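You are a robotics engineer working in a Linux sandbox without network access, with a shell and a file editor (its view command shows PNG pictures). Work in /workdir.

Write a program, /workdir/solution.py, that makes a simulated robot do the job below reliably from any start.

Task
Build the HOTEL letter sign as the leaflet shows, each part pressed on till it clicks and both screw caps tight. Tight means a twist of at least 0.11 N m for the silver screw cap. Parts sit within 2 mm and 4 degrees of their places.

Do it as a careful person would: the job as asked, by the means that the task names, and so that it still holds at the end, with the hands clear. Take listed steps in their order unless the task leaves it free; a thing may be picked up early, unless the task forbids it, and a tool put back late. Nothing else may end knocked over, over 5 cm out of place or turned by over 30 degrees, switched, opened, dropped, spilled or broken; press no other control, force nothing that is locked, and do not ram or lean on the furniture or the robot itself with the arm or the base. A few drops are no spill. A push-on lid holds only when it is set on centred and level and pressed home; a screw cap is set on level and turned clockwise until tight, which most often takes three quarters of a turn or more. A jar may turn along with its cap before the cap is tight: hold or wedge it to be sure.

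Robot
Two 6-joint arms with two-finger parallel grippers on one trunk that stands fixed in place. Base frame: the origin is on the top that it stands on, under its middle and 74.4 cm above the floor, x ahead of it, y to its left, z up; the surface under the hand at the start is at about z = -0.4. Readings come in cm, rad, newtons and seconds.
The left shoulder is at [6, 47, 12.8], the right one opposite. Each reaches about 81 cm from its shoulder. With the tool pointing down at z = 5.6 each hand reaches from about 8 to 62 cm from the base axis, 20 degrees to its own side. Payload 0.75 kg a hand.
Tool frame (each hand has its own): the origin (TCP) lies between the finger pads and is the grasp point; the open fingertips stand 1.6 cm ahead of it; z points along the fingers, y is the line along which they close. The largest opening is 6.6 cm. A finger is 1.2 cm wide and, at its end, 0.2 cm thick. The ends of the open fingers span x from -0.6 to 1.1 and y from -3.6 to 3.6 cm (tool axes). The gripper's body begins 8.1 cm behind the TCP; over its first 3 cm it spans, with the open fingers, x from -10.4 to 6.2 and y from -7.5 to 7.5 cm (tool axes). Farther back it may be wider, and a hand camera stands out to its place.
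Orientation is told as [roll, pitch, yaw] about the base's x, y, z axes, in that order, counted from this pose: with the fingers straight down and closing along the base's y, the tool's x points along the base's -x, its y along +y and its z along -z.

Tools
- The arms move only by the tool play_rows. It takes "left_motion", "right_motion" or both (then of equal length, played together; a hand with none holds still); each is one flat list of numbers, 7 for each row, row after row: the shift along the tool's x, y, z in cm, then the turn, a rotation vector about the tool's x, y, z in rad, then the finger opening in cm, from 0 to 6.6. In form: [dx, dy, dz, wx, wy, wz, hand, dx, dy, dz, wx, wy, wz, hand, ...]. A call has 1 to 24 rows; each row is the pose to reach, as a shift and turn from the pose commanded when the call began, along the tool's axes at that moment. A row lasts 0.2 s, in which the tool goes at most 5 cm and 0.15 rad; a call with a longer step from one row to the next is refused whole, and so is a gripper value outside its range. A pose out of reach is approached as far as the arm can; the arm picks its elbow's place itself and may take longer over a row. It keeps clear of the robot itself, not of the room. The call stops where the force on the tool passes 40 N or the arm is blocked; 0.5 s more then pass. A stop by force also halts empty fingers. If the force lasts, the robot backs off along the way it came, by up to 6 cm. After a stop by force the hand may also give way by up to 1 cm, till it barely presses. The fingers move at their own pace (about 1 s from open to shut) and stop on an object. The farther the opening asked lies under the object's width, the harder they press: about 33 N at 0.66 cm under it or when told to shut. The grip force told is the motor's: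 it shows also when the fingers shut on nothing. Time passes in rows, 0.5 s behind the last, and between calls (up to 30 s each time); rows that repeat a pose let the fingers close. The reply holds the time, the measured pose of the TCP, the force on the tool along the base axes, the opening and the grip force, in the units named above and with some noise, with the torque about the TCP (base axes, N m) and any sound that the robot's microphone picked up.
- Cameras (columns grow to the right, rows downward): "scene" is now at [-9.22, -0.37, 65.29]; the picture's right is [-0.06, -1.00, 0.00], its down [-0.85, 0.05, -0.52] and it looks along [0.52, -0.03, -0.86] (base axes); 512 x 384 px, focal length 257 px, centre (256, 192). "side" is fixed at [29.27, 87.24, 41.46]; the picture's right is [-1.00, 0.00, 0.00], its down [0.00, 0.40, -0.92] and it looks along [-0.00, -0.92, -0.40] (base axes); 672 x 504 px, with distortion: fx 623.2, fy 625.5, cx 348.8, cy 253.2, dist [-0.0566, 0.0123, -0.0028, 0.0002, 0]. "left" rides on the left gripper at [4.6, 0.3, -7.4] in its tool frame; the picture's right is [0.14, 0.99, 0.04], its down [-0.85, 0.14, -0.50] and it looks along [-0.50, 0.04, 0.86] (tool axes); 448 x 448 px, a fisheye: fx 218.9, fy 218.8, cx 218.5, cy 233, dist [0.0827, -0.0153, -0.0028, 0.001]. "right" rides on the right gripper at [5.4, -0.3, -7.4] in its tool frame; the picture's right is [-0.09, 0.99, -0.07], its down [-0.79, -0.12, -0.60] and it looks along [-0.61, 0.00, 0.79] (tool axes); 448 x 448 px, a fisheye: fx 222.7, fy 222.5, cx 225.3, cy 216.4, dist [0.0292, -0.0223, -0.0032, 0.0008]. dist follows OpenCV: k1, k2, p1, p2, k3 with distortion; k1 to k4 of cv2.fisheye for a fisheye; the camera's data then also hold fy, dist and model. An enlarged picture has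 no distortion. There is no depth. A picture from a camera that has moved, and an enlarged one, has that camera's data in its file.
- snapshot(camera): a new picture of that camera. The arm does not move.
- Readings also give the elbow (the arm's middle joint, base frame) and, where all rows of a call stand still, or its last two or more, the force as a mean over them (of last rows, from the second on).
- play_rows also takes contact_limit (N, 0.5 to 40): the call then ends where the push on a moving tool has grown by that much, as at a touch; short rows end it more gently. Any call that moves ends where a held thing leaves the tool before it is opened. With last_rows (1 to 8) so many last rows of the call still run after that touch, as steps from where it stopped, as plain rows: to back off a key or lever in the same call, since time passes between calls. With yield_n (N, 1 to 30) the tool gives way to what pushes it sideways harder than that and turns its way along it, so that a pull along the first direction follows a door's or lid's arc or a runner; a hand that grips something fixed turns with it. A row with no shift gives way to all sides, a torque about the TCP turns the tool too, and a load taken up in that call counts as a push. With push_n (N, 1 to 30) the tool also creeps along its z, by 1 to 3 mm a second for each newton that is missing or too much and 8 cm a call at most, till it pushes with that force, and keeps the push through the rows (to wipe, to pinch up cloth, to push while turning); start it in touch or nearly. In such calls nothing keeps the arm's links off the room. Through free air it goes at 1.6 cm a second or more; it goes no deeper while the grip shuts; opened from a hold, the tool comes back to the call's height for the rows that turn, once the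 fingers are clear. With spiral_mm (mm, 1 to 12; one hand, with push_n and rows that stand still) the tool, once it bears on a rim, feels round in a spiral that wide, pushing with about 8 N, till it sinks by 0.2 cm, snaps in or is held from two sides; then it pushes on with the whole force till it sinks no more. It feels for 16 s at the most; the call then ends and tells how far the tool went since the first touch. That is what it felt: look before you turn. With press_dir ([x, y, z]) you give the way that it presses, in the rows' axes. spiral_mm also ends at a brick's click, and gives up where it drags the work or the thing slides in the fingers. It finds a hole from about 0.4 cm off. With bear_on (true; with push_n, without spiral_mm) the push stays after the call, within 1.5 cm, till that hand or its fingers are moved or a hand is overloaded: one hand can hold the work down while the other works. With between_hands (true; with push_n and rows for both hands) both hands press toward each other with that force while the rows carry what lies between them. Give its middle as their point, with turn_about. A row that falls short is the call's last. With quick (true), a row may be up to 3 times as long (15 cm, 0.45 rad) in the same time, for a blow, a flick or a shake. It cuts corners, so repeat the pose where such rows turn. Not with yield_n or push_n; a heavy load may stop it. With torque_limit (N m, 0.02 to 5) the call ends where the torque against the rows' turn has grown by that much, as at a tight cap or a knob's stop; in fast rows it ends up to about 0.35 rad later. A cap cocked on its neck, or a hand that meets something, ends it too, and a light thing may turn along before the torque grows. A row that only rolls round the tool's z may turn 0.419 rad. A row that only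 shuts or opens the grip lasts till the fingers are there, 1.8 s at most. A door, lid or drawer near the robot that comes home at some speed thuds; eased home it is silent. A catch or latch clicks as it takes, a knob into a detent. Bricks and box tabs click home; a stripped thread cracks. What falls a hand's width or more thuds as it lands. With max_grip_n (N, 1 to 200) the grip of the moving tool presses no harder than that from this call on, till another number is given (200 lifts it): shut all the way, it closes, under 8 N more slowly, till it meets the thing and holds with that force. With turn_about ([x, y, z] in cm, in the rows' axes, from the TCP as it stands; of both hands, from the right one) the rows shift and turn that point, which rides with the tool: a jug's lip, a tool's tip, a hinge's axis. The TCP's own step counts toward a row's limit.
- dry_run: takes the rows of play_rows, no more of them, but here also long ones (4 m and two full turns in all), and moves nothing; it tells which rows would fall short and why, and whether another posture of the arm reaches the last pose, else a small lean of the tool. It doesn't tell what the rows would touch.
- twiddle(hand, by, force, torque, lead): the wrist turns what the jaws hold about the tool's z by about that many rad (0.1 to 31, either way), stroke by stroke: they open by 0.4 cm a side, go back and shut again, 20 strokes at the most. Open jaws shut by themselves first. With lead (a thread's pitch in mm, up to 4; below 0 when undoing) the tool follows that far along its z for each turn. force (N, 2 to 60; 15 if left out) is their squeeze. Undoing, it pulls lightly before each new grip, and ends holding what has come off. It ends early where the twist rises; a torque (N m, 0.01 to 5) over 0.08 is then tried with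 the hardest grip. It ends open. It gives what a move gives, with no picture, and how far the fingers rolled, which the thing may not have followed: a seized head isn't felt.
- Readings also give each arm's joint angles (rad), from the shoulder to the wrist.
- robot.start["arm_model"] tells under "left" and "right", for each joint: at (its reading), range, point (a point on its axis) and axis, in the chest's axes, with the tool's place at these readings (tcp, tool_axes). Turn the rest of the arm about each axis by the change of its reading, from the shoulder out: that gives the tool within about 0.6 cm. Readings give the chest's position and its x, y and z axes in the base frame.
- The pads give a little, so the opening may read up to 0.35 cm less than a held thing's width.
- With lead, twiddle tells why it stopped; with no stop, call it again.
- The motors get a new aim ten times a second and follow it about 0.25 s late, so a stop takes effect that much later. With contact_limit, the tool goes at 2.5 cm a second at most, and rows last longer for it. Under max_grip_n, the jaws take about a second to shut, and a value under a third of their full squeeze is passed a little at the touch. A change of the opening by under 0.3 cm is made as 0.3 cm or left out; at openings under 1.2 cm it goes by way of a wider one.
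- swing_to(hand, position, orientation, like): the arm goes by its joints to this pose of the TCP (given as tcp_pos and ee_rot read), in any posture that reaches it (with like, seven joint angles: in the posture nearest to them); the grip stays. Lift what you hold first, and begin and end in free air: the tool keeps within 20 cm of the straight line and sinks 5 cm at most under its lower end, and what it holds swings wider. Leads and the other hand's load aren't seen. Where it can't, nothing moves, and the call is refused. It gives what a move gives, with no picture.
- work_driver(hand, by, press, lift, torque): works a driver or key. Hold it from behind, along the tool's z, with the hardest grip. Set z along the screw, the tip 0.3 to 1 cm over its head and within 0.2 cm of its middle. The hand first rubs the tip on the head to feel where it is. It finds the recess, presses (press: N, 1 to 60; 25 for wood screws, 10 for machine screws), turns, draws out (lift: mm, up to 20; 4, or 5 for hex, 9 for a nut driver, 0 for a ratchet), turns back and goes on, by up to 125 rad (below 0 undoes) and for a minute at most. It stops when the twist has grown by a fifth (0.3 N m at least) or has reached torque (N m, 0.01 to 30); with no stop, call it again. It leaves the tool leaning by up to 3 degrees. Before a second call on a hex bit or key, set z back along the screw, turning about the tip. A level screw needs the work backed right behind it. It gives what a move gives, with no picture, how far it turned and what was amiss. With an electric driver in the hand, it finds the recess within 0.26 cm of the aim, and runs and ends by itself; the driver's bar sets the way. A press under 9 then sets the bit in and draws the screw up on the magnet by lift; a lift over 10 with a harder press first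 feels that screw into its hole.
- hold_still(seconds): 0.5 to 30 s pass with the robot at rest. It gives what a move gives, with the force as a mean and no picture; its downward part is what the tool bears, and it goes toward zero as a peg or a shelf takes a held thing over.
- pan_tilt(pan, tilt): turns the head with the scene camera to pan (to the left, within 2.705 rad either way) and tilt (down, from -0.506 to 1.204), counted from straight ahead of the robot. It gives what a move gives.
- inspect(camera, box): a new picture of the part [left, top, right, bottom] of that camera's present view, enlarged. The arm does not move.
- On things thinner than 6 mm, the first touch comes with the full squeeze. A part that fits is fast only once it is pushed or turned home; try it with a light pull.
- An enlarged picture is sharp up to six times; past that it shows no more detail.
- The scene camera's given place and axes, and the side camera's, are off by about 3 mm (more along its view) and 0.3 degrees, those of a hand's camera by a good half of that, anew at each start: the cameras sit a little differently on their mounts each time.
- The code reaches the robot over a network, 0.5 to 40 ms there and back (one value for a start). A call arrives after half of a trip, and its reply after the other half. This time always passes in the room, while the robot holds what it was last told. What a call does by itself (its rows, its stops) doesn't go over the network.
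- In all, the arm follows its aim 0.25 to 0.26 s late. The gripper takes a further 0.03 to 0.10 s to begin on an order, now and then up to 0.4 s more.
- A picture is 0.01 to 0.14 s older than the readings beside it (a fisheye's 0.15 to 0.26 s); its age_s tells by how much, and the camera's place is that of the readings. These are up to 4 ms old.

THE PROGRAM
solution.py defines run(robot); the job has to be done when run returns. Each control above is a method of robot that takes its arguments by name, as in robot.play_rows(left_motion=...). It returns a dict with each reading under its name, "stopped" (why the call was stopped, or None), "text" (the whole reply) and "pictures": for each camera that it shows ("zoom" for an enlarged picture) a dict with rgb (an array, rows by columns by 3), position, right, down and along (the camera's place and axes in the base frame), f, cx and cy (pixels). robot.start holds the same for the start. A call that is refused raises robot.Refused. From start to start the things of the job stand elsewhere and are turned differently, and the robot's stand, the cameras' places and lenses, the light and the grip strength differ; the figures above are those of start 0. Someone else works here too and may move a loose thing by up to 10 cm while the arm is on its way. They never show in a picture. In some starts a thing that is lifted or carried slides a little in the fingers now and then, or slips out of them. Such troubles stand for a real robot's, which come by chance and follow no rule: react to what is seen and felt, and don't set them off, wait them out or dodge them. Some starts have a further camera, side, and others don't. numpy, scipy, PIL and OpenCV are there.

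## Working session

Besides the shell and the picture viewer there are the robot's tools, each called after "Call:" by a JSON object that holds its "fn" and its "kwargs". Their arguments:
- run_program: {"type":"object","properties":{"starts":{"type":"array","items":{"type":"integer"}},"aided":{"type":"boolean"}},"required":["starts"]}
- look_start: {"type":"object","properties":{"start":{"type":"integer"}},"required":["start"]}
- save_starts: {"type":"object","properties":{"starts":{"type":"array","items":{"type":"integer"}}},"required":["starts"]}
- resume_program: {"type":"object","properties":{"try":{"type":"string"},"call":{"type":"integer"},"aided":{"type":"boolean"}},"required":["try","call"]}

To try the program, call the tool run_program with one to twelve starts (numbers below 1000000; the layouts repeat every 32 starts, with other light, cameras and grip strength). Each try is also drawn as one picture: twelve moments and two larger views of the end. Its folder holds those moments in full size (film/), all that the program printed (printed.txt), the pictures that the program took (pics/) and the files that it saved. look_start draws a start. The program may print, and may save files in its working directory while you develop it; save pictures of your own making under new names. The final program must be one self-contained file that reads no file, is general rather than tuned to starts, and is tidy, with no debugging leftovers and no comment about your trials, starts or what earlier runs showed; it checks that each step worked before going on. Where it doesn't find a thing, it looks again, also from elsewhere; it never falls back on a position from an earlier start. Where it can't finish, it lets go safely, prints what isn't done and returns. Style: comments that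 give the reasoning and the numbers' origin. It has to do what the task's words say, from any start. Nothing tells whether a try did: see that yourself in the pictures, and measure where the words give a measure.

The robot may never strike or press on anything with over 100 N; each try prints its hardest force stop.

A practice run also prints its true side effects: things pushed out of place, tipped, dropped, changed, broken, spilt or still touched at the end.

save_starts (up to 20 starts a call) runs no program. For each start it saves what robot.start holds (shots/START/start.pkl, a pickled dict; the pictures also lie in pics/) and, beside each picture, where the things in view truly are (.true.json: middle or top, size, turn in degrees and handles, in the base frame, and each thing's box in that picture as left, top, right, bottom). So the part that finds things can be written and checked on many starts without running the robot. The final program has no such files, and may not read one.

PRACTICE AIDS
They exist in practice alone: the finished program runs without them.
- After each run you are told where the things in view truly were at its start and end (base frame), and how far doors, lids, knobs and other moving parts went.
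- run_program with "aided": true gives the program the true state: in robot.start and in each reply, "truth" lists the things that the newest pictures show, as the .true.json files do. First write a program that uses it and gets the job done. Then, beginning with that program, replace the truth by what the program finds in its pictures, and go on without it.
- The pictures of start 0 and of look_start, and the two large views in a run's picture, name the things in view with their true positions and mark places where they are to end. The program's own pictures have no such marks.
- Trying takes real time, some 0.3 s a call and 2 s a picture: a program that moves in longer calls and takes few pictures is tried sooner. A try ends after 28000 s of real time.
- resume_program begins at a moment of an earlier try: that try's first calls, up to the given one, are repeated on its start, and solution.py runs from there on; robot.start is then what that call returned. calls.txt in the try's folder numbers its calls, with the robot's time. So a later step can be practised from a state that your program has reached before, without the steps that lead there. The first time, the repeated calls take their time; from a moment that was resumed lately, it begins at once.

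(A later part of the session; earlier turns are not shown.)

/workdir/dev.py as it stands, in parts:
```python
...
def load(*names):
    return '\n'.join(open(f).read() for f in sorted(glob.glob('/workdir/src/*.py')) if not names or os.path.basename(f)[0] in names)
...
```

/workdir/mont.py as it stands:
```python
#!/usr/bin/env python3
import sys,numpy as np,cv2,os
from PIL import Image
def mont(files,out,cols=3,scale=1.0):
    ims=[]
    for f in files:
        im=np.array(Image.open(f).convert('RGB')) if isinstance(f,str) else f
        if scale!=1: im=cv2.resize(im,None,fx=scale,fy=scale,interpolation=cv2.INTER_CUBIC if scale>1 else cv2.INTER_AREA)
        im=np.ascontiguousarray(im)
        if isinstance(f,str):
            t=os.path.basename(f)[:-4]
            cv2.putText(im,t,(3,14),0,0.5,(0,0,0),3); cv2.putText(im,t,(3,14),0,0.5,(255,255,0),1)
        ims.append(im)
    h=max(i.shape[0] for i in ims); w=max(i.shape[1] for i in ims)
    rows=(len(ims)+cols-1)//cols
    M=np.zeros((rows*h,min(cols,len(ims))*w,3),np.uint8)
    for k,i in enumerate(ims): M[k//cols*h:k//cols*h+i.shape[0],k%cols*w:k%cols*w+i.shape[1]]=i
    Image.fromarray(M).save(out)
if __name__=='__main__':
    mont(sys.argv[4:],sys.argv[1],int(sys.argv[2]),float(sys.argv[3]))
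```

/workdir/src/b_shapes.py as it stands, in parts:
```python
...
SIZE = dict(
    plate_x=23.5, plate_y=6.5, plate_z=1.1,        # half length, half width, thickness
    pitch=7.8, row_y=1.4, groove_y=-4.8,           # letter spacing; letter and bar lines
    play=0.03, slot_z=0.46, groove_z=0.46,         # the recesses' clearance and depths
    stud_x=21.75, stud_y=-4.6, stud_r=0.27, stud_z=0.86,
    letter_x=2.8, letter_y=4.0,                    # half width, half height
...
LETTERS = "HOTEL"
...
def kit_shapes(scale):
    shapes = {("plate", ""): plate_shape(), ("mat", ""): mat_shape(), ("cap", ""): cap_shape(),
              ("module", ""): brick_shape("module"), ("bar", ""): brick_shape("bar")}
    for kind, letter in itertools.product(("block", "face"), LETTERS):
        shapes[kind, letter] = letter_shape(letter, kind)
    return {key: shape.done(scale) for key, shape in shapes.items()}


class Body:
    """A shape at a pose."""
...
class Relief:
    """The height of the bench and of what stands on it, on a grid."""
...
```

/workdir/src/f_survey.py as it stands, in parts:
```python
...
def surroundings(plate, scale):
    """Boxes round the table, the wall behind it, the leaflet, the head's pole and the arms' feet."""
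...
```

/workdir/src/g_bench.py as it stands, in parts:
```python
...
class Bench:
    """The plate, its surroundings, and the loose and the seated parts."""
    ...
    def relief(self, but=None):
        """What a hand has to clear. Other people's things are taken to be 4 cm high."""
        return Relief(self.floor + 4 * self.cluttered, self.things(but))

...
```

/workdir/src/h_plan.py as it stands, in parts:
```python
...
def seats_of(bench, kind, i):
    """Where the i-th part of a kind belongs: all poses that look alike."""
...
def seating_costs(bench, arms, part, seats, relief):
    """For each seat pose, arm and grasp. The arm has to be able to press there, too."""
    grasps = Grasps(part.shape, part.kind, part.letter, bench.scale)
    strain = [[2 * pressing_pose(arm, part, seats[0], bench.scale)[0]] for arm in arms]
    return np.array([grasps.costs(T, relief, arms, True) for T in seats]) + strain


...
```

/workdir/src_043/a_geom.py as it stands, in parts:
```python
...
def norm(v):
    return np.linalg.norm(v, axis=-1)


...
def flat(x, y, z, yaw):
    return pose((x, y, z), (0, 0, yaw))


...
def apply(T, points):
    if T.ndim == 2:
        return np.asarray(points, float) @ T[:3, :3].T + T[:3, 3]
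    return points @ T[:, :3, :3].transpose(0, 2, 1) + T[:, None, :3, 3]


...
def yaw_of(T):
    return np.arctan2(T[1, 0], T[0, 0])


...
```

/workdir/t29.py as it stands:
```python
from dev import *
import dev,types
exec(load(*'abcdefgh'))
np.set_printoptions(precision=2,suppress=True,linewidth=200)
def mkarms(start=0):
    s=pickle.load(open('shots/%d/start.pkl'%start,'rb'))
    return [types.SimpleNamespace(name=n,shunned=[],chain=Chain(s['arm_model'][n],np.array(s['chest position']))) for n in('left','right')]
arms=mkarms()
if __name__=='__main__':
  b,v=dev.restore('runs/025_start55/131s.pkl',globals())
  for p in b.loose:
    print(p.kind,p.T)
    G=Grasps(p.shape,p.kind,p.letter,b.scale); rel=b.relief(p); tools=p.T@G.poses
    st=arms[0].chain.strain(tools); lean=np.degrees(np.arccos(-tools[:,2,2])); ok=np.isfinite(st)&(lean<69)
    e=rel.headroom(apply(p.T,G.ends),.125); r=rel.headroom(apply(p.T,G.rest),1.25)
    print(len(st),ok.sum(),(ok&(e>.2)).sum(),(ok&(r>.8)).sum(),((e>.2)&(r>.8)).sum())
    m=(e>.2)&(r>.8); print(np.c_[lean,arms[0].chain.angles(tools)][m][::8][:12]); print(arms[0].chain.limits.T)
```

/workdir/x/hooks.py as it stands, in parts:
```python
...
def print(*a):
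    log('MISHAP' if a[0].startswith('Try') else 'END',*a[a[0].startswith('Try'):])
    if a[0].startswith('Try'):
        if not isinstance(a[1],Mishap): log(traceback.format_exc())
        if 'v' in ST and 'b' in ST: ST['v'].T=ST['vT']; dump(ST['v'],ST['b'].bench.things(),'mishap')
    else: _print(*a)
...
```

View /workdir/v/a.png

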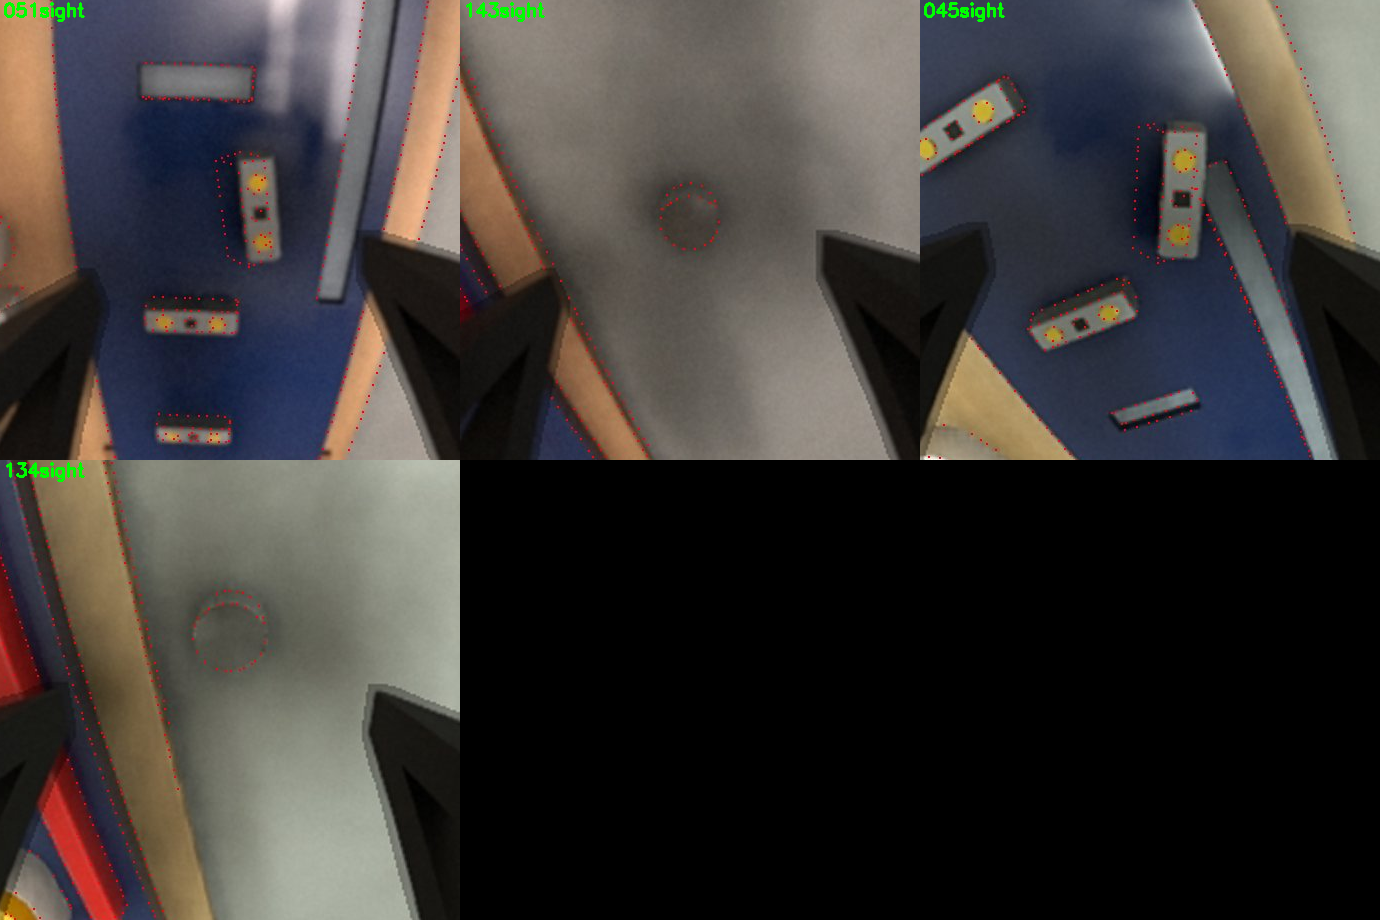

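```bash
cd /workdir && cat > t61.py <<'E'
# seat feasibility for plate poses beyond those seen
from t29 import *
import t29,sys
L={}
for r in sorted(glob.glob('runs/0[34]*')):
    if os.path.exists(r+'/001s.pkl'): L[int(r.split('start')[1])%32]=r
P=[]
for k in sorted(L):
    T,s=pickle.load(open(L[k]+'/001s.pkl','rb'))[1:3]; P.append((*T[:2,3],np.degrees(yaw_of(T))+90,s))
P=np.array(P)
if sys.argv[1]=='1.02': print(len(P),P.min(0),P.max(0)); print(np.sort(P[:,0]))
k=float(sys.argv[1]); b=Bench.__new__(Bench); b.scale=k; b.shapes=kit_shapes(k); b.loose=[]; b.cluttered=0
for x,y,yaw in itertools.product((P[:,0].min()-1.5,P[:,0].max()+1.5),(P[:,1].min()-1.5,P[:,1].max()+1.5),(P[:,2].min()-2,P[:,2].max()+2)):
    T=flat(x,y,1.5,np.radians(yaw-90)); b.plate=Body(b.shapes['plate',''],T,'plate'); b.mat=Body(b.shapes['mat',''],T,'mat'); b.floor=Relief(-9,[b.mat]+surroundings(T,k)).heights; b.seated=[]; out=[]
    for kind,n in dict(module=5,block=5,face=5,bar=1,cap=2).items():
        new=[]
        for i in range(n):
            l=LETTERS[i] if kind in('block','face') else ''; p=Body(b.shapes[kind,l],seats_of(b,kind,i)[0],kind,l); p.seat=i; new.append(p)
        b.seated+=new
        out.append(max(seating_costs(b,arms,p,seats_of(b,kind,p.seat),b.relief(p)).min() for p in new))
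    print('%.0f %.0f %.0f'%(x,y,yaw),np.array(out),flush=True)
E
export OMP_NUM_THREADS=1 OPENBLAS_NUM_THREADS=1; (timeout 550 python3 t61.py 1.02 > v/o0 & timeout 550 python3 t61.py 0.91 > v/o1; wait); cat v/o0 v/o1
```

```text
32 [22.29 -9.4  -5.46  0.92] [30.49 18.95  7.1   1.01]
[22.29 22.65 23.93 25.13 25.19 25.2  25.21 25.93 25.98 26.33 26.77 27.09 27.16 27.23 27.43 27.47 27.51 28.18 28.32 28.49 28.56 28.62 28.7  28.74 29.07 29.15 29.28 29.34 29.61 29.95 30.21 30.49]
21 -11 -7 [0.15 1.27 1.27 2.26  inf]
21 -11 9 [0.17 1.29 1.29 2.   1.05]
21 20 -7 [0.13 1.2  1.2  2.    inf]
21 20 9 [ inf  inf  inf 2.27  inf]
32 -11 -7 [0.14 1.29 1.29 2.29 0.07]
32 -11 9 [0.14 1.3  1.3  2.03 0.1 ]
32 20 -7 [0.1  1.21 1.21 2.34 0.09]
32 20 9 [0.13 1.2  1.2  2.09 0.61]
21 -11 -7 [0.15 1.15 1.15 2.12  inf]
21 -11 9 [0.14 1.16 1.16 2.15 0.12]
21 20 -7 [0.13 1.08 1.08 2.16  inf]
21 20 9 [ inf  inf  inf 2.13  inf]
32 -11 -7 [0.14 1.16 1.16 2.15 0.07]
32 -11 9 [0.14 1.17 1.17 2.18 0.1 ]
32 20 -7 [0.1  1.09 1.09 2.2  0.08]
32 20 9 [0.13 1.08 1.08 2.16 0.07]
```

```bash
cd /workdir && cat > t62.py <<'E'
from t29 import *
L={}
for r in sorted(glob.glob('runs/0[34]*')):
    if os.path.exists(r+'/001s.pkl'): L[int(r.split('start')[1])%32]=r
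R=[]
for k in sorted(L):
    T,s=pickle.load(open(L[k]+'/001s.pkl','rb'))[1:3]
    st=apply(T,s*np.array([(-SIZE['stud_x'],SIZE['stud_y'],0),(SIZE['stud_x'],SIZE['stud_y'],0)]))[:,:2]
    R.append((k,*T[:2,3],np.degrees(yaw_of(T))+90,*st.ravel(),norm(st[0]-(6,47)),norm(st[1]-(6,-47))))
R=np.array(R); print(np.sort(R[:,2]).round()); print(R[np.argsort(R[:,-2:].min(1))[:5]].round(1))
E
python3 t62.py
```

```text
[-9. -7. -7. -7. -7. -6. -6. -6. -6. -5. -5. -5. -5. -5. -4. -3. -3. -3. -2. -2. -1. -1. -1. -1. -0.  1.  1.  1.  1.  2.  5. 19.]
[[  8.   30.5  19.   -5.5  28.   40.5  24.   -1.7  23.   48.7]
 [ 21.   25.2  -6.9   1.7  20.2  13.7  21.4 -27.8  36.2  24.6]
 [ 11.   29.1  -9.4  -1.5  25.3  11.2  24.2 -29.8  40.6  25. ]
 [  1.   26.8  -6.6   1.2  21.9  14.1  22.8 -27.6  36.5  25.7]
 [ 13.   27.4  -7.2   2.8  22.   13.3  24.1 -28.1  37.3  26.2]]
```

```bash
cd /workdir && python3 mont.py v/a.png 2 1 runs/041_start136/film/00_0s.png runs/044_start156/film/00_0s.png
```

```text
(no output)
```

View /workdir/v/a.png

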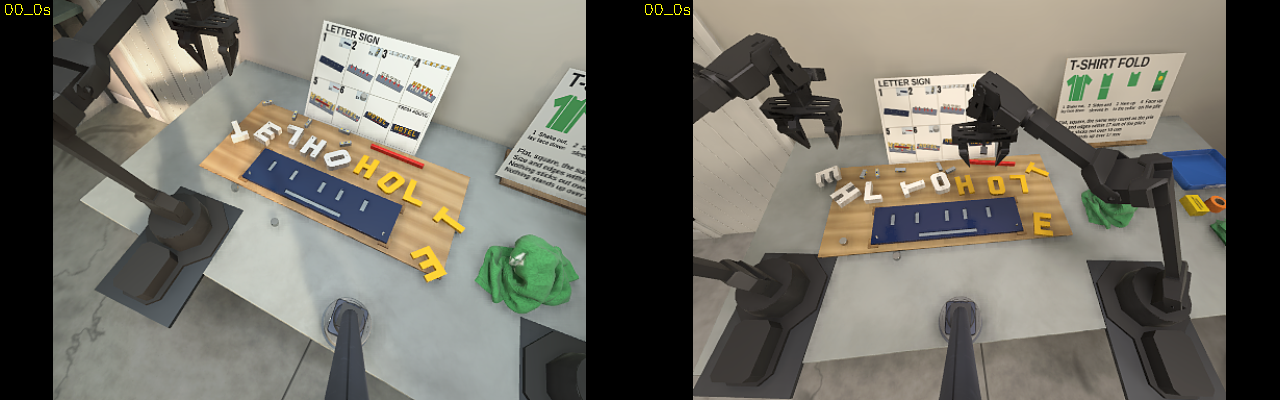

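Call:
{"fn": "run_program", "kwargs": {"starts": [166,167,168,169,170,171,172,173,174,175,176,177]}}

```text
start 166: the program ran to its end; ended at 1469 s after 829 calls; force stops 0; side effects: none; picture: runs/045_start166/film.png
truly, at the start (base frame, cm): grey light module middle [48.8, 32.0, 0.9], turned -147.0 degrees; grey light module middle [49.7, 21.6, 1.0], turned 167.0 degrees; grey light module middle [50.1, 10.7, 1.0], turned -61.0 degrees; grey light module middle [47.4, 7.7, 0.9], turned -147.0 degrees; grey light module middle [53.0, -6.0, 0.9], turned 121.0 degrees; white letter h block middle [41.5, 5.1, 1.6], turned -162.0 degrees; white letter o block middle [41.3, 21.9, 1.6], turned -124.0 degrees; white letter t block middle [41.5, 13.5, 1.6], turned -91.0 degrees; white letter e block middle [45.1, -2.3, 1.6], turned -72.0 degrees; white letter l block middle [30.5, 34.2, 1.6], turned 14.0 degrees; yellow letter h face middle [47.2, -34.1, 0.8], turned -179.0 degrees; yellow letter o face middle [42.9, -12.3, 0.8], turned 88.0 degrees; yellow letter t face middle [45.8, -24.0, 0.8], turned 22.0 degrees; yellow letter e face middle [28.5, -39.5, 0.8], turned -174.0 degrees; yellow letter l face middle [36.9, -40.1, 0.8], turned -89.0 degrees; red light bar middle [50.3, -19.7, 1.1], turned 89.0 degrees
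truly, at the end (base frame, cm): grey light module middle [30.5, -10.2, 1.7], turned 96.0 degrees; grey light module middle [29.0, 5.1, 1.7], turned -85.0 degrees; grey light module middle [28.2, 12.8, 1.7], turned 96.0 degrees; grey light module middle [31.2, -17.9, 1.7], turned 96.0 degrees; grey light module middle [29.9, -4.4, 1.7], turned -84.0 degrees; white letter h block middle [28.4, 11.0, 2.8], turned -83.0 degrees; white letter o block middle [29.2, 3.3, 2.8], turned -84.0 degrees; white letter t block middle [29.9, -4.4, 2.8], turned -84.0 degrees; white letter e block middle [30.7, -12.1, 2.8], turned -84.0 degrees; white letter l block middle [31.4, -19.8, 2.8], turned -84.0 degrees; yellow letter h face middle [28.4, 11.0, 4.2], turned -83.0 degrees; yellow letter o face middle [29.2, 3.3, 4.2], turned -84.0 degrees; yellow letter t face middle [29.9, -4.4, 4.2], turned -84.0 degrees; yellow letter e face middle [30.7, -12.1, 4.2], turned -84.0 degrees; yellow letter l face middle [31.4, -19.8, 4.2], turned -83.0 degrees; red light bar middle [23.8, -5.0, 1.8], turned 96.0 degrees
The sign is built.

start 167: the program ran to its end; ended at 1445 s after 840 calls; force stops 0; side effects: none; picture: runs/045_start167/film.png
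truly, at the start (base frame, cm): grey light module middle [53.5, 33.4, 1.2], turned 80.0 degrees; grey light module middle [48.6, 21.5, 1.4], turned -122.0 degrees; grey light module middle [49.9, 15.6, 1.4], turned 18.0 degrees; grey light module middle [49.5, 6.8, 1.4], turned 0.0 degrees; grey light module middle [47.6, 1.4, 1.4], turned 168.0 degrees; white letter h block middle [42.2, 7.9, 2.0], turned 68.0 degrees; white letter o block middle [41.0, 15.8, 2.0], turned 81.0 degrees; white letter t block middle [55.9, 26.5, 1.7], turned 119.0 degrees; white letter e block middle [40.2, -1.9, 2.0], turned 91.0 degrees; white letter l block middle [40.5, 24.7, 2.0], turned -102.0 degrees; yellow letter h face middle [41.5, -26.7, 1.2], turned 37.0 degrees; yellow letter o face middle [45.0, -18.1, 1.2], turned 146.0 degrees; yellow letter t face middle [43.9, -37.4, 1.2], turned -77.0 degrees; yellow letter e face middle [39.8, -9.4, 1.2], turned -89.0 degrees; yellow letter l face middle [25.4, -32.9, 1.2], turned -103.0 degrees; red light bar middle [50.8, -17.1, 1.6], turned 92.0 degrees
truly, at the end (base frame, cm): grey light module middle [28.7, 7.9, 2.1], turned -88.0 degrees; grey light module middle [29.1, -1.3, 2.1], turned -87.0 degrees; grey light module middle [28.5, 15.4, 2.1], turned 92.0 degrees; grey light module middle [29.5, -14.4, 2.1], turned -87.0 degrees; grey light module middle [29.3, -7.0, 2.1], turned -87.0 degrees; white letter h block middle [28.5, 13.6, 3.2], turned 93.0 degrees; white letter o block middle [28.8, 6.2, 3.2], turned 93.0 degrees; white letter t block middle [29.1, -1.3, 3.2], turned -87.0 degrees; white letter e block middle [29.3, -8.7, 3.2], turned -87.0 degrees; white letter l block middle [29.6, -16.2, 3.2],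 turned -87.0 degrees; yellow letter h face middle [28.5, 13.6, 4.5], turned -86.0 degrees; yellow letter o face middle [28.8, 6.2, 4.5], turned -87.0 degrees; yellow letter t face middle [29.1, -1.3, 4.5], turned -87.0 degrees; yellow letter e face middle [29.3, -8.7, 4.5], turned -87.0 degrees; yellow letter l face middle [29.6, -16.2, 4.5], turned -87.0 degrees; red light bar middle [23.1, -1.5, 2.2], turned 92.0 degrees
The sign is built.

start 168: the program ran to its end; ended at 1247 s after 723 calls; force stops 0; side effects: none; picture: runs/045_start168/film.png
truly, at the start (base frame, cm): grey light module middle [58.2, 50.6, 1.6], turned 43.0 degrees; grey light module middle [56.0, 38.7, 1.6], turned 99.0 degrees; grey light module middle [54.3, 32.8, 1.6], turned -95.0 degrees; grey light module middle [55.4, 20.1, 1.6], turned -6.0 degrees; grey light module middle [50.2, 17.9, 1.6], turned -146.0 degrees; white letter h block middle [44.1, 26.5, 2.2], turned -97.0 degrees; white letter o block middle [42.5, 17.9, 2.2], turned -139.0 degrees; white letter t block middle [41.6, 52.9, 2.2], turned 137.0 degrees; white letter e block middle [44.3, 43.1, 2.2], turned -104.0 degrees; white letter l block middle [46.1, 35.2, 2.2], turned 89.0 degrees; yellow letter h face middle [43.8, 8.8, 1.4], turned 81.0 degrees; yellow letter o face middle [40.9, 0.5, 1.4], turned 61.0 degrees; yellow letter t face middle [34.5, -17.6, 1.4], turned -23.0 degrees; yellow letter e face middle [20.5, -14.2, 1.4], turned 134.0 degrees; yellow letter l face middle [40.1, -7.1, 1.4], turned -97.0 degrees; red light bar middle [51.4, 1.4, 1.7], turned 83.0 degrees
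truly, at the end (base frame, cm): grey light module middle [31.4, 18.6, 2.3], turned 85.0 degrees; grey light module middle [33.0, 35.4, 2.3], turned 85.0 degrees; grey light module middle [32.3, 27.9, 2.3], turned -95.0 degrees; grey light module middle [30.2, 5.4, 2.2], turned -95.0 degrees; grey light module middle [30.9, 12.9, 2.3], turned 85.0 degrees; white letter h block middle [32.9, 33.6, 3.3], turned -95.0 degrees; white letter o block middle [32.1, 26.1, 3.3], turned -94.0 degrees; white letter t block middle [31.4, 18.6, 3.3], turned -95.0 degrees; white letter e block middle [30.7, 11.1, 3.3], turned -95.0 degrees; white letter l block middle [30.0, 3.6, 3.3], turned -94.0 degrees; yellow letter h face middle [32.9, 33.6, 4.7], turned 86.0 degrees; yellow letter o face middle [32.1, 26.1, 4.7], turned -94.0 degrees; yellow letter t face middle [31.4, 18.6, 4.7], turned -95.0 degrees; yellow letter e face middle [30.7, 11.1, 4.7], turned -94.0 degrees; yellow letter l face middle [30.0, 3.6, 4.7], turned -94.0 degrees; red light bar middle [25.5, 19.2, 2.4], turned 85.0 degrees
The sign is built.

start 169: the program ran to its end; ended at 401 s after 2204 calls; force stops 0; side effects: none; picture: runs/045_start169/film.png
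truly, at the start (base frame, cm): grey light module middle [50.8, 19.1, 1.1], turned -6.0 degrees; grey light module middle [44.9, 19.5, 1.1], turned -85.0 degrees; grey light module middle [52.1, 12.6, 1.1], turned -99.0 degrees; grey light module middle [50.4, 4.5, 1.1], turned 137.0 degrees; grey light module middle [53.3, -3.9, 1.1], turned 177.0 degrees; white letter h block middle [42.9, 6.2, 1.8], turned 6.0 degrees; white letter o block middle [42.4, -1.9, 1.8], turned -85.0 degrees; white letter t block middle [47.4, 36.1, 1.7], turned -46.0 degrees; white letter e block middle [56.5, 32.7, 1.8], turned 104.0 degrees; white letter l block middle [44.5, 15.5, 1.8], turned 82.0 degrees; yellow letter h face middle [39.8, -25.8, 1.0], turned -91.0 degrees; yellow letter o face middle [43.3, -10.2, 1.0], turned -159.0 degrees; yellow letter t face middle [23.2, -33.3, 1.0], turned -145.0 degrees; yellow letter e face middle [41.9, -18.6, 1.0], turned 89.0 degrees; yellow letter l face middle [32.6, -36.1, 1.0], turned 165.0 degrees; red light bar middle [50.4, -18.5, 1.3], turned 66.0 degrees
truly, at the end (base frame, cm): grey light module middle [50.8, 19.1, 1.1], turned -6.0 degrees; grey light module middle [44.9, 19.5, 1.1], turned -85.0 degrees; grey light module middle [52.1, 12.6, 1.1], turned -99.0 degrees; grey light module middle [50.4, 4.5, 1.1], turned 137.0 degrees; grey light module middle [53.3, -3.9, 1.1], turned 177.0 degrees; white letter h block middle [42.9, 6.2, 1.8], turned 6.0 degrees; white letter o block middle [42.4, -1.9, 1.8], turned -85.0 degrees; white letter t block middle [47.4, 36.1, 1.7], turned -46.0 degrees; white letter e block middle [56.5, 32.7, 1.8], turned 104.0 degrees; white letter l block middle [44.5, 15.5, 1.8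], turned 82.0 degrees; yellow letter h face middle [39.8, -25.8, 1.0], turned -91.0 degrees; yellow letter o face middle [43.3, -10.2, 1.0], turned -159.0 degrees; yellow letter t face middle [23.2, -33.3, 1.0], turned -145.0 degrees; yellow letter e face middle [41.9, -18.6, 1.0], turned 89.0 degrees; yellow letter l face middle [32.6, -36.1, 1.0], turned 165.0 degrees; red light bar middle [50.4, -18.5, 1.3], turned 66.0 degrees
Not done: module 1, module 2, module 3, module 4, module 5, block 1, block 2, block 3, block 4, block 5, face 1, face 2, face 3, face 4, face 5, bar 1, cap 1, cap 2

start 170: the program ran to its end; ended at 1463 s after 830 calls; force stops 0; side effects: none; picture: runs/045_start170/film.png
truly, at the start (base frame, cm): grey light module middle [47.1, 33.2, 0.4], turned -135.0 degrees; grey light module middle [48.0, 17.0, 1.3], turned 37.0 degrees; grey light module middle [50.0, 6.3, 1.2], turned 58.0 degrees; grey light module middle [48.4, -0.6, 1.3], turned 112.0 degrees; grey light module middle [47.4, -8.7, 1.2], turned 159.0 degrees; white letter h block middle [39.7, 2.5, 1.9], turned 83.0 degrees; white letter o block middle [37.6, -5.5, 1.9], turned -36.0 degrees; white letter t block middle [53.6, 22.1, 1.7], turned -107.0 degrees; white letter e block middle [39.1, 10.7, 1.9], turned 73.0 degrees; white letter l block middle [36.5, 23.9, 1.9], turned 105.0 degrees; yellow letter h face middle [44.3, -45.0, 0.8], turned -159.0 degrees; yellow letter o face middle [21.7, -38.8, 1.1], turned -115.0 degrees; yellow letter t face middle [39.0, -13.6, 1.1], turned 86.0 degrees; yellow letter e face middle [33.9, -35.8, 1.1], turned 132.0 degrees; yellow letter l face middle [38.3, -22.8, 1.1], turned 151.0 degrees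; red light bar middle [46.1, -24.1, 1.4], turned 78.0 degrees
truly, at the end (base frame, cm): grey light module middle [27.8, -6.1, 2.0], turned 89.0 degrees; grey light module middle [28.1, 10.2, 2.0], turned 89.0 degrees; grey light module middle [28.0, 2.9, 2.0], turned -91.0 degrees; grey light module middle [27.6, -18.9, 2.0], turned -92.0 degrees; grey light module middle [27.7, -11.6, 2.0], turned 89.0 degrees; white letter h block middle [28.1, 8.4, 3.0], turned 89.0 degrees; white letter o block middle [28.0, 1.2, 3.0], turned -91.0 degrees; white letter t block middle [27.8, -6.1, 3.0], turned -92.0 degrees; white letter e block middle [27.7, -13.3, 3.0], turned -92.0 degrees; white letter l block middle [27.6, -20.6, 3.0], turned -92.0 degrees; yellow letter h face middle [28.1, 8.4, 4.3], turned 89.0 degrees; yellow letter o face middle [28.0, 1.2, 4.3], turned -91.0 degrees; yellow letter t face middle [27.8, -6.1, 4.3], turned -92.0 degrees; yellow letter e face middle [27.7, -13.3, 4.3], turned -92.0 degrees; yellow letter l face middle [27.6, -20.6, 4.3], turned -92.0 degrees; red light bar middle [22.1, -6.0, 2.1], turned 89.0 degrees
The sign is built.

start 171: the program ran to its end; ended at 1526 s after 874 calls; force stops 0; side effects: none; picture: runs/045_start171/film.png
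truly, at the start (base frame, cm): grey light module middle [39.6, 31.6, 0.1], turned 160.0 degrees; grey light module middle [50.1, 12.2, 1.1], turned 71.0 degrees; grey light module middle [50.5, 7.2, 1.1], turned -56.0 degrees; grey light module middle [51.5, -13.3, 0.9], turned -110.0 degrees; grey light module middle [49.9, -5.5, 1.1], turned 41.0 degrees; white letter h block middle [43.6, -0.5, 1.6], turned 76.0 degrees; white letter o block middle [42.3, -9.0, 1.6], turned 165.0 degrees; white letter t block middle [53.4, 30.1, 0.8], turned -63.0 degrees; white letter e block middle [43.7, 8.3, 1.6], turned 87.0 degrees; white letter l block middle [44.4, 17.5, 1.6], turned 20.0 degrees; yellow letter h face middle [42.1, -16.9, 0.8], turned 89.0 degrees; yellow letter o face middle [47.1, -41.4, 0.8], turned 26.0 degrees; yellow letter t face middle [24.8, -37.8, 0.8], turned 141.0 degrees; yellow letter e face middle [41.9, -24.9, 0.8], turned 76.0 degrees; yellow letter l face middle [33.0, -36.7, 0.8], turned 24.0 degrees; red light bar middle [51.4, -25.5, 1.2], turned 84.0 degrees
truly, at the end (base frame, cm): grey light module middle [30.4, -8.6, 1.7], turned -92.0 degrees; grey light module middle [30.9, 7.7, 1.7], turned -92.0 degrees; grey light module middle [30.7, 0.4, 1.7], turned 88.0 degrees; grey light module middle [30.3, -14.2, 1.7], turned 89.0 degrees; grey light module middle [30.1, -21.5, 1.7], turned 88.0 degrees; white letter h block middle [30.8, 6.0, 2.8], turned -92.0 degrees; white letter o block middle [30.6, -1.3, 2.8], turned 88.0 degrees; white letter t block middle [30.4, -8.6, 2.8], turned -91.0 degrees; white letter e block middle [30.2, -15.9, 2.8], turned -91.0 degrees; white letter l block middle [30.0, -23.2, 2.8],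 turned -92.0 degrees; yellow letter h face middle [30.8, 6.0, 4.0], turned -92.0 degrees; yellow letter o face middle [30.6, -1.3, 4.0], turned 88.0 degrees; yellow letter t face middle [30.4, -8.6, 4.0], turned -91.0 degrees; yellow letter e face middle [30.2, -15.9, 4.0], turned -91.0 degrees; yellow letter l face middle [30.0, -23.2, 4.0], turned -92.0 degrees; red light bar middle [24.6, -8.5, 1.8], turned 88.0 degrees
The sign is built.

start 172: the program ran to its end; ended at 1330 s after 752 calls; force stops 0; side effects: none; picture: runs/045_start172/film.png
truly, at the start (base frame, cm): grey light module middle [45.6, 40.6, 0.2], turned -43.0 degrees; grey light module middle [45.4, 25.3, 1.2], turned -71.0 degrees; grey light module middle [45.8, 17.1, 1.2], turned 133.0 degrees; grey light module middle [49.4, 9.3, 1.2], turned -40.0 degrees; grey light module middle [46.3, 1.8, 1.2], turned -30.0 degrees; white letter h block middle [38.7, 8.2, 1.8], turned 93.0 degrees; white letter o block middle [36.0, 34.2, 1.8], turned 85.0 degrees; white letter t block middle [37.1, 16.7, 1.8], turned 166.0 degrees; white letter e block middle [38.6, 0.4, 1.8], turned 95.0 degrees; white letter l block middle [37.0, 26.6, 1.8], turned 103.0 degrees; yellow letter h face middle [38.8, -30.6, 1.0], turned 137.0 degrees; yellow letter o face middle [39.3, -9.0, 1.0], turned 163.0 degrees; yellow letter t face middle [41.7, -40.9, 0.5], turned 70.0 degrees; yellow letter e face middle [21.5, -36.0, 1.0], turned -122.0 degrees; yellow letter l face middle [42.1, -20.9, 1.0], turned 159.0 degrees; red light bar middle [50.6, -12.9, 1.3], turned 100.0 degrees
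truly, at the end (base frame, cm): grey light module middle [27.8, -6.9, 1.9], turned 96.0 degrees; grey light module middle [27.3, -1.2, 1.9], turned -84.0 degrees; grey light module middle [26.4, 8.2, 1.9], turned -84.0 degrees; grey light module middle [25.7, 15.7, 1.9], turned 96.0 degrees; grey light module middle [28.6, -14.4, 1.9], turned -84.0 degrees; white letter h block middle [25.9, 13.9, 3.0], turned 96.0 degrees; white letter o block middle [26.6, 6.4, 3.0], turned 97.0 degrees; white letter t block middle [27.3, -1.2, 3.0], turned -84.0 degrees; white letter e block middle [28.0, -8.7, 3.0], turned -84.0 degrees; white letter l block middle [28.7, -16.2, 3.0], turned -84.0 degrees; yellow letter h face middle [25.9, 13.9, 4.3], turned -83.0 degrees; yellow letter o face middle [26.6, 6.4, 4.3], turned -83.0 degrees; yellow letter t face middle [27.3, -1.2, 4.3], turned -84.0 degrees; yellow letter e face middle [28.0, -8.7, 4.3], turned -83.0 degrees; yellow letter l face middle [28.7, -16.2, 4.3], turned -84.0 degrees; red light bar middle [21.3, -1.7, 2.0], turned 96.0 degrees
The sign is built.

start 173: the program ran to its end; ended at 1437 s after 798 calls; force stops 0; side effects: none; picture: runs/045_start173/film.png
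truly, at the start (base frame, cm): grey light module middle [44.7, 33.4, 0.5], turned 132.0 degrees; grey light module middle [46.3, 16.6, 1.5], turned 163.0 degrees; grey light module middle [50.1, -1.1, 1.4], turned 65.0 degrees; grey light module middle [51.1, -14.2, 1.4], turned -173.0 degrees; grey light module middle [48.9, -5.4, 1.4], turned -175.0 degrees; white letter h block middle [41.1, 1.4, 2.1], turned 81.0 degrees; white letter o block middle [40.1, -6.6, 2.1], turned -134.0 degrees; white letter t block middle [33.4, 32.8, 1.7], turned 158.0 degrees; white letter e block middle [42.9, 10.3, 2.1], turned -155.0 degrees; white letter l block middle [30.7, 22.7, 2.1], turned 65.0 degrees; yellow letter h face middle [21.9, -41.6, 1.3], turned -87.0 degrees; yellow letter o face middle [33.7, -40.2, 1.3], turned -177.0 degrees; yellow letter t face middle [40.6, -14.6, 1.3], turned 120.0 degrees; yellow letter e face middle [41.0, -22.7, 1.3], turned 92.0 degrees; yellow letter l face middle [40.1, -31.7, 1.3], turned -170.0 degrees; red light bar middle [47.7, -22.9, 1.6], turned 95.0 degrees
truly, at the end (base frame, cm): grey light module middle [28.1, -7.2, 2.2], turned -87.0 degrees; grey light module middle [27.2, 9.4, 2.2], turned -87.0 degrees; grey light module middle [27.6, 2.0, 2.2], turned 93.0 degrees; grey light module middle [28.4, -12.8, 2.2], turned 94.0 degrees; grey light module middle [28.8, -20.2, 2.2], turned 94.0 degrees; white letter h block middle [27.3, 7.6, 3.2], turned -87.0 degrees; white letter o block middle [27.7, 0.2, 3.2], turned 94.0 degrees; white letter t block middle [28.1, -7.2, 3.2], turned -86.0 degrees; white letter e block middle [28.5, -14.6, 3.2], turned -86.0 degrees; white letter l block middle [28.9, -22.0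, 3.2], turned -86.0 degrees; yellow letter h face middle [27.3, 7.6, 4.5], turned -87.0 degrees; yellow letter o face middle [27.7, 0.2, 4.5], turned 94.0 degrees; yellow letter t face middle [28.1, -7.2, 4.5], turned -85.0 degrees; yellow letter e face middle [28.5, -14.6, 4.5], turned -86.0 degrees; yellow letter l face middle [28.9, -22.0, 4.5], turned -86.0 degrees; red light bar middle [22.2, -7.5, 2.3], turned 93.0 degrees
The sign is built.

start 174: the program ran to its end; ended at 1588 s after 925 calls; force stops 0; side effects: none; picture: runs/045_start174/film.png
truly, at the start (base frame, cm): grey light module middle [48.2, 31.8, 1.1], turned 24.0 degrees; grey light module middle [46.9, 15.3, 1.1], turned 77.0 degrees; grey light module middle [50.6, 6.3, 1.1], turned 24.0 degrees; grey light module middle [48.4, 0.4, 1.1], turned -9.0 degrees; grey light module middle [50.5, -5.4, 1.1], turned -137.0 degrees; white letter h block middle [38.9, 4.4, 1.7], turned -87.0 degrees; white letter o block middle [39.2, -3.4, 1.7], turned -77.0 degrees; white letter t block middle [38.7, 13.1, 1.7], turned 107.0 degrees; white letter e block middle [37.0, 21.7, 1.7], turned 19.0 degrees; white letter l block middle [40.7, 29.8, 1.7], turned 68.0 degrees; yellow letter h face middle [44.6, -41.0, 0.9], turned 57.0 degrees; yellow letter o face middle [42.0, -29.4, 0.9], turned 127.0 degrees; yellow letter t face middle [43.8, -18.7, 0.9], turned 99.0 degrees; yellow letter e face middle [34.2, -44.6, 0.6], turned 153.0 degrees; yellow letter l face middle [40.5, -12.2, 0.9], turned -93.0 degrees; red light bar middle [51.1, -20.7, 1.2], turned 85.0 degrees
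truly, at the end (base frame, cm): grey light module middle [27.8, 4.2, 1.8], turned 96.0 degrees; grey light module middle [26.9, 11.8, 1.8], turned -84.0 degrees; grey light module middle [28.8, -5.1, 1.8], turned 96.0 degrees; grey light module middle [29.4, -10.9, 1.8], turned 96.0 degrees; grey light module middle [30.2, -18.5, 1.8], turned 96.0 degrees; white letter h block middle [27.1, 10.0, 2.9], turned -83.0 degrees; white letter o block middle [27.9, 2.4, 2.9], turned -84.0 degrees; white letter t block middle [28.8, -5.1, 2.9], turned -83.0 degrees; white letter e block middle [29.6, -12.7, 2.9], turned -84.0 degrees; white letter l block middle [30.4, -20.3, 2.9], turned -84.0 degrees; yellow letter h face middle [27.1, 10.0, 4.2], turned -83.0 degrees; yellow letter o face middle [27.9, 2.4, 4.2], turned 96.0 degrees; yellow letter t face middle [28.8, -5.1, 4.2], turned -83.0 degrees; yellow letter e face middle [29.6, -12.7, 4.2], turned -84.0 degrees; yellow letter l face middle [30.4, -20.3, 4.2], turned -83.0 degrees; red light bar middle [22.8, -5.8, 1.9], turned -84.0 degrees
The sign is built.

start 175: the program ran to its end; ended at 1324 s after 740 calls; force stops 0; side effects: none; picture: runs/045_start175/film.png
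truly, at the start (base frame, cm): grey light module middle [42.2, 31.5, 0.9], turned -102.0 degrees; grey light module middle [45.6, 15.0, 0.9], turned -145.0 degrees; grey light module middle [43.0, 12.7, 0.9], turned 7.0 degrees; grey light module middle [43.7, -19.9, 0.9], turned 12.0 degrees; grey light module middle [41.8, 18.1, 0.9], turned -74.0 degrees; white letter h block middle [37.5, 5.8, 1.5], turned 174.0 degrees; white letter o block middle [37.8, -2.1, 1.5], turned 89.0 degrees; white letter t block middle [35.5, 32.9, 1.5], turned -25.0 degrees; white letter e block middle [50.1, 25.0, 1.1], turned 2.0 degrees; white letter l block middle [32.7, 19.3, 1.5], turned 152.0 degrees; yellow letter h face middle [42.5, -45.8, -0.1], turned -26.0 degrees; yellow letter o face middle [37.4, -11.2, 0.7], turned -140.0 degrees; yellow letter t face middle [37.6, -18.4, 0.7], turned 95.0 degrees; yellow letter e face middle [30.7, -43.0, 0.4], turned 174.0 degrees; yellow letter l face middle [37.8, -35.9, 0.7], turned -98.0 degrees; red light bar middle [47.8, -17.3, 1.1], turned 103.0 degrees
truly, at the end (base frame, cm): grey light module middle [24.5, -3.1, 1.6], turned -86.0 degrees; grey light module middle [24.9, -8.7, 1.6], turned 94.0 degrees; grey light module middle [23.5, 13.6, 1.6], turned 94.0 degrees; grey light module middle [25.3, -16.2, 1.6], turned -87.0 degrees; grey light module middle [24.0, 6.1, 1.6], turned 93.0 degrees; white letter h block middle [23.6, 11.8, 2.7], turned -86.0 degrees; white letter o block middle [24.1, 4.4, 2.7], turned 93.0 degrees; white letter t block middle [24.5, -3.1, 2.7], turned -87.0 degrees; white letter e block middle [25.0, -10.5, 2.7], turned -87.0 degrees; white letter l block middle [25.4, -17.9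, 2.7], turned -88.0 degrees; yellow letter h face middle [23.6, 11.8, 4.0], turned -85.0 degrees; yellow letter o face middle [24.1, 4.4, 4.0], turned 92.0 degrees; yellow letter t face middle [24.5, -3.1, 4.0], turned -87.0 degrees; yellow letter e face middle [25.0, -10.5, 4.0], turned -88.0 degrees; yellow letter l face middle [25.4, -17.9, 4.0], turned -88.0 degrees; red light bar middle [18.6, -3.4, 1.7], turned -86.0 degrees
The sign is built.

start 176: the program ran to its end; ended at 3427 s after 2376 calls; force stops 0; side effects: none; picture: runs/045_start176/film.png
truly, at the start (base frame, cm): grey light module middle [48.9, 31.1, 1.4], turned -82.0 degrees; grey light module middle [48.4, 16.7, 1.5], turned -170.0 degrees; grey light module middle [46.3, 9.0, 1.4], turned -22.0 degrees; grey light module middle [44.8, 18.1, 1.4], turned -10.0 degrees; grey light module middle [51.5, 7.1, 1.4], turned -84.0 degrees; white letter h block middle [42.3, 25.5, 2.1], turned 171.0 degrees; white letter o block middle [41.6, 5.1, 2.1], turned 56.0 degrees; white letter t block middle [43.5, -1.9, 2.1], turned 105.0 degrees; white letter e block middle [38.9, 37.3, 1.2], turned -99.0 degrees; white letter l block middle [41.0, 13.0, 2.1], turned 71.0 degrees; yellow letter h face middle [49.9, -36.2, 1.3], turned -33.0 degrees; yellow letter o face middle [43.3, -9.8, 1.3], turned -49.0 degrees; yellow letter t face middle [44.5, -27.7, 1.3], turned -26.0 degrees; yellow letter e face middle [34.1, -43.6, 0.9], turned -107.0 degrees; yellow letter l face middle [42.4, -19.7, 1.3], turned -86.0 degrees; red light bar middle [51.4, -19.5, 1.6], turned 114.0 degrees
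truly, at the end (base frame, cm): grey light module middle [30.8, -9.2, 2.2], turned 95.0 degrees; grey light module middle [29.2, 12.7, 2.2], turned -86.0 degrees; grey light module middle [30.4, -3.6, 2.2], turned -85.0 degrees; grey light module middle [29.7, 5.4, 2.2], turned -86.0 degrees; grey light module middle [31.4, -16.5, 2.2], turned -85.0 degrees; white letter h block middle [29.3, 10.9, 3.2], turned -85.0 degrees; white letter o block middle [29.9, 3.6, 3.2], turned 95.0 degrees; white letter t block middle [30.4, -3.6, 3.2], turned -85.0 degrees; white letter e block middle [31.0, -10.9, 3.2], turned -84.0 degrees; white letter l block middle [31.5, -18.2, 3.2], turned -85.0 degrees; yellow letter h face middle [29.3, 10.9, 4.5], turned 95.0 degrees; yellow letter o face middle [34.9, 0.3, 4.2], turned 72.0 degrees; yellow letter t face middle [30.4, -3.6, 4.5], turned -84.0 degrees; yellow letter e face middle [31.0, -10.9, 4.5], turned -84.0 degrees; yellow letter l face middle [31.5, -18.2, 4.5], turned -84.0 degrees; red light bar middle [51.5, -19.4, 1.6], turned 114.0 degrees
Not done: face 2, bar 1, cap 1, cap 2

start 177: the program ran to its end; ended at 1510 s after 897 calls; force stops 0; side effects: none; picture: runs/045_start177/film.png
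truly, at the start (base frame, cm): grey light module middle [47.3, 25.3, 1.1], turned -53.0 degrees; grey light module middle [48.7, 17.3, 1.1], turned -100.0 degrees; grey light module middle [48.0, 12.1, 1.1], turned -137.0 degrees; grey light module middle [47.9, 5.2, 1.1], turned -44.0 degrees; grey light module middle [49.7, -8.8, 1.1], turned 166.0 degrees; white letter h block middle [39.9, 3.0, 1.7], turned 2.0 degrees; white letter o block middle [41.7, -4.9, 1.7], turned -91.0 degrees; white letter t block middle [42.8, 34.7, 1.3], turned -104.0 degrees; white letter e block middle [39.9, 21.8, 1.7], turned 53.0 degrees; white letter l block middle [40.4, 11.6, 1.7], turned 104.0 degrees; yellow letter h face middle [33.1, -45.1, 0.6], turned 145.0 degrees; yellow letter o face middle [47.9, -39.7, 0.9], turned 95.0 degrees; yellow letter t face middle [20.0, -35.3, 0.9], turned -115.0 degrees; yellow letter e face middle [40.2, -14.9, 0.9], turned -82.0 degrees; yellow letter l face middle [39.4, -23.0, 0.9], turned 98.0 degrees; red light bar middle [48.3, -22.0, 1.2], turned 97.0 degrees
truly, at the end (base frame, cm): grey light module middle [27.5, 11.2, 1.8], turned -88.0 degrees; grey light module middle [28.0, -5.6, 1.8], turned -88.0 degrees; grey light module middle [27.7, 3.7, 1.8], turned -88.0 degrees; grey light module middle [28.2, -11.4, 1.8], turned -88.0 degrees; grey light module middle [28.4, -18.9, 1.8], turned 93.0 degrees; white letter h block middle [27.6, 9.4, 2.9], turned 93.0 degrees; white letter o block middle [27.8, 1.9, 2.9], turned -88.0 degrees; white letter t block middle [28.0, -5.6, 2.9], turned -88.0 degrees; white letter e block middle [28.2, -13.2, 2.9], turned -87.0 degrees; white letter l block middle [28.5, -20.7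, 2.9], turned -88.0 degrees; yellow letter h face middle [27.6, 9.4, 4.2], turned -87.0 degrees; yellow letter o face middle [27.8, 1.9, 4.2], turned 93.0 degrees; yellow letter t face middle [28.0, -5.6, 4.2], turned -88.0 degrees; yellow letter e face middle [28.2, -13.2, 4.2], turned -86.0 degrees; yellow letter l face middle [28.5, -20.7, 4.2], turned -88.0 degrees; red light bar middle [22.0, -5.8, 1.9], turned 92.0 degrees
The sign is built.
```

```bash
cd /workdir; ./chk 045
```

```text
166: 554 l:held thing left the tool|
167: 438 a fitted part has come loo|1171 l:held thing left the too|
168: 573 l:held thing left the tool|
169: 5 plate is nowhere to be seen|13 plate is nowhere to be seen|20 plate is nowhere to be seen|28 plate is nowhere to be seen|35 plate is nowhere to be seen|43 plate is nowhere to be seen|51 plate is nowhere to be seen|58 plate is nowhere to be seen|66 plate is nowhere to be seen|
170: 
171: 742 isn't where it was|
172: 
173: 
174: 708 has just been moved|935 r:held thing left the tool|
175: 250 has just been moved|
176: 122 l:held thing left the tool|898 r:held thing left the tool|927 r:held thing left the tool|1106 isn't where it was|1167 a part is nowhere to be s|1227 a part is nowhere to be s|1287 a part is nowhere to be s|1311 isn't where it was|1364 isn't where it was|
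177: 420 has just been moved|497 l:held thing left the tool|627 a fitted part has come loo|896 r:held thing left the tool|
045_start16  536 MOVE block T left [41.6 push [] stands [] ['stopped in row 5 (left']
045_start16  550 MOVE face O left [40.67 push [] stands [] ['stopped in row 14 (lef']
045_start17  878 MOVE face O right [ 43. push [] stands [] ['stopped in row 10 (rig']
045_start17  905 MOVE face O right [39.7 push [] stands [] ['stopped in row 12 (rig']
045_start17  879 MOVE bar  right [ 48.02 push [] stands [] ['stopped in row 6 (righ']
16 16 16 0 16 16 16 16 16 16 14 16 
5:26,36 5:21,33 6:24,16 6:13,22 4:24,41 4:29,27 5:23,37 6:24,30 5:19,23 5:34,29 5:27,21 5:25,29 5:25,16 5:20,34 6:20,29 5:25,27 5:25,36 5:27,18 4:24,27 4:30,26 
```

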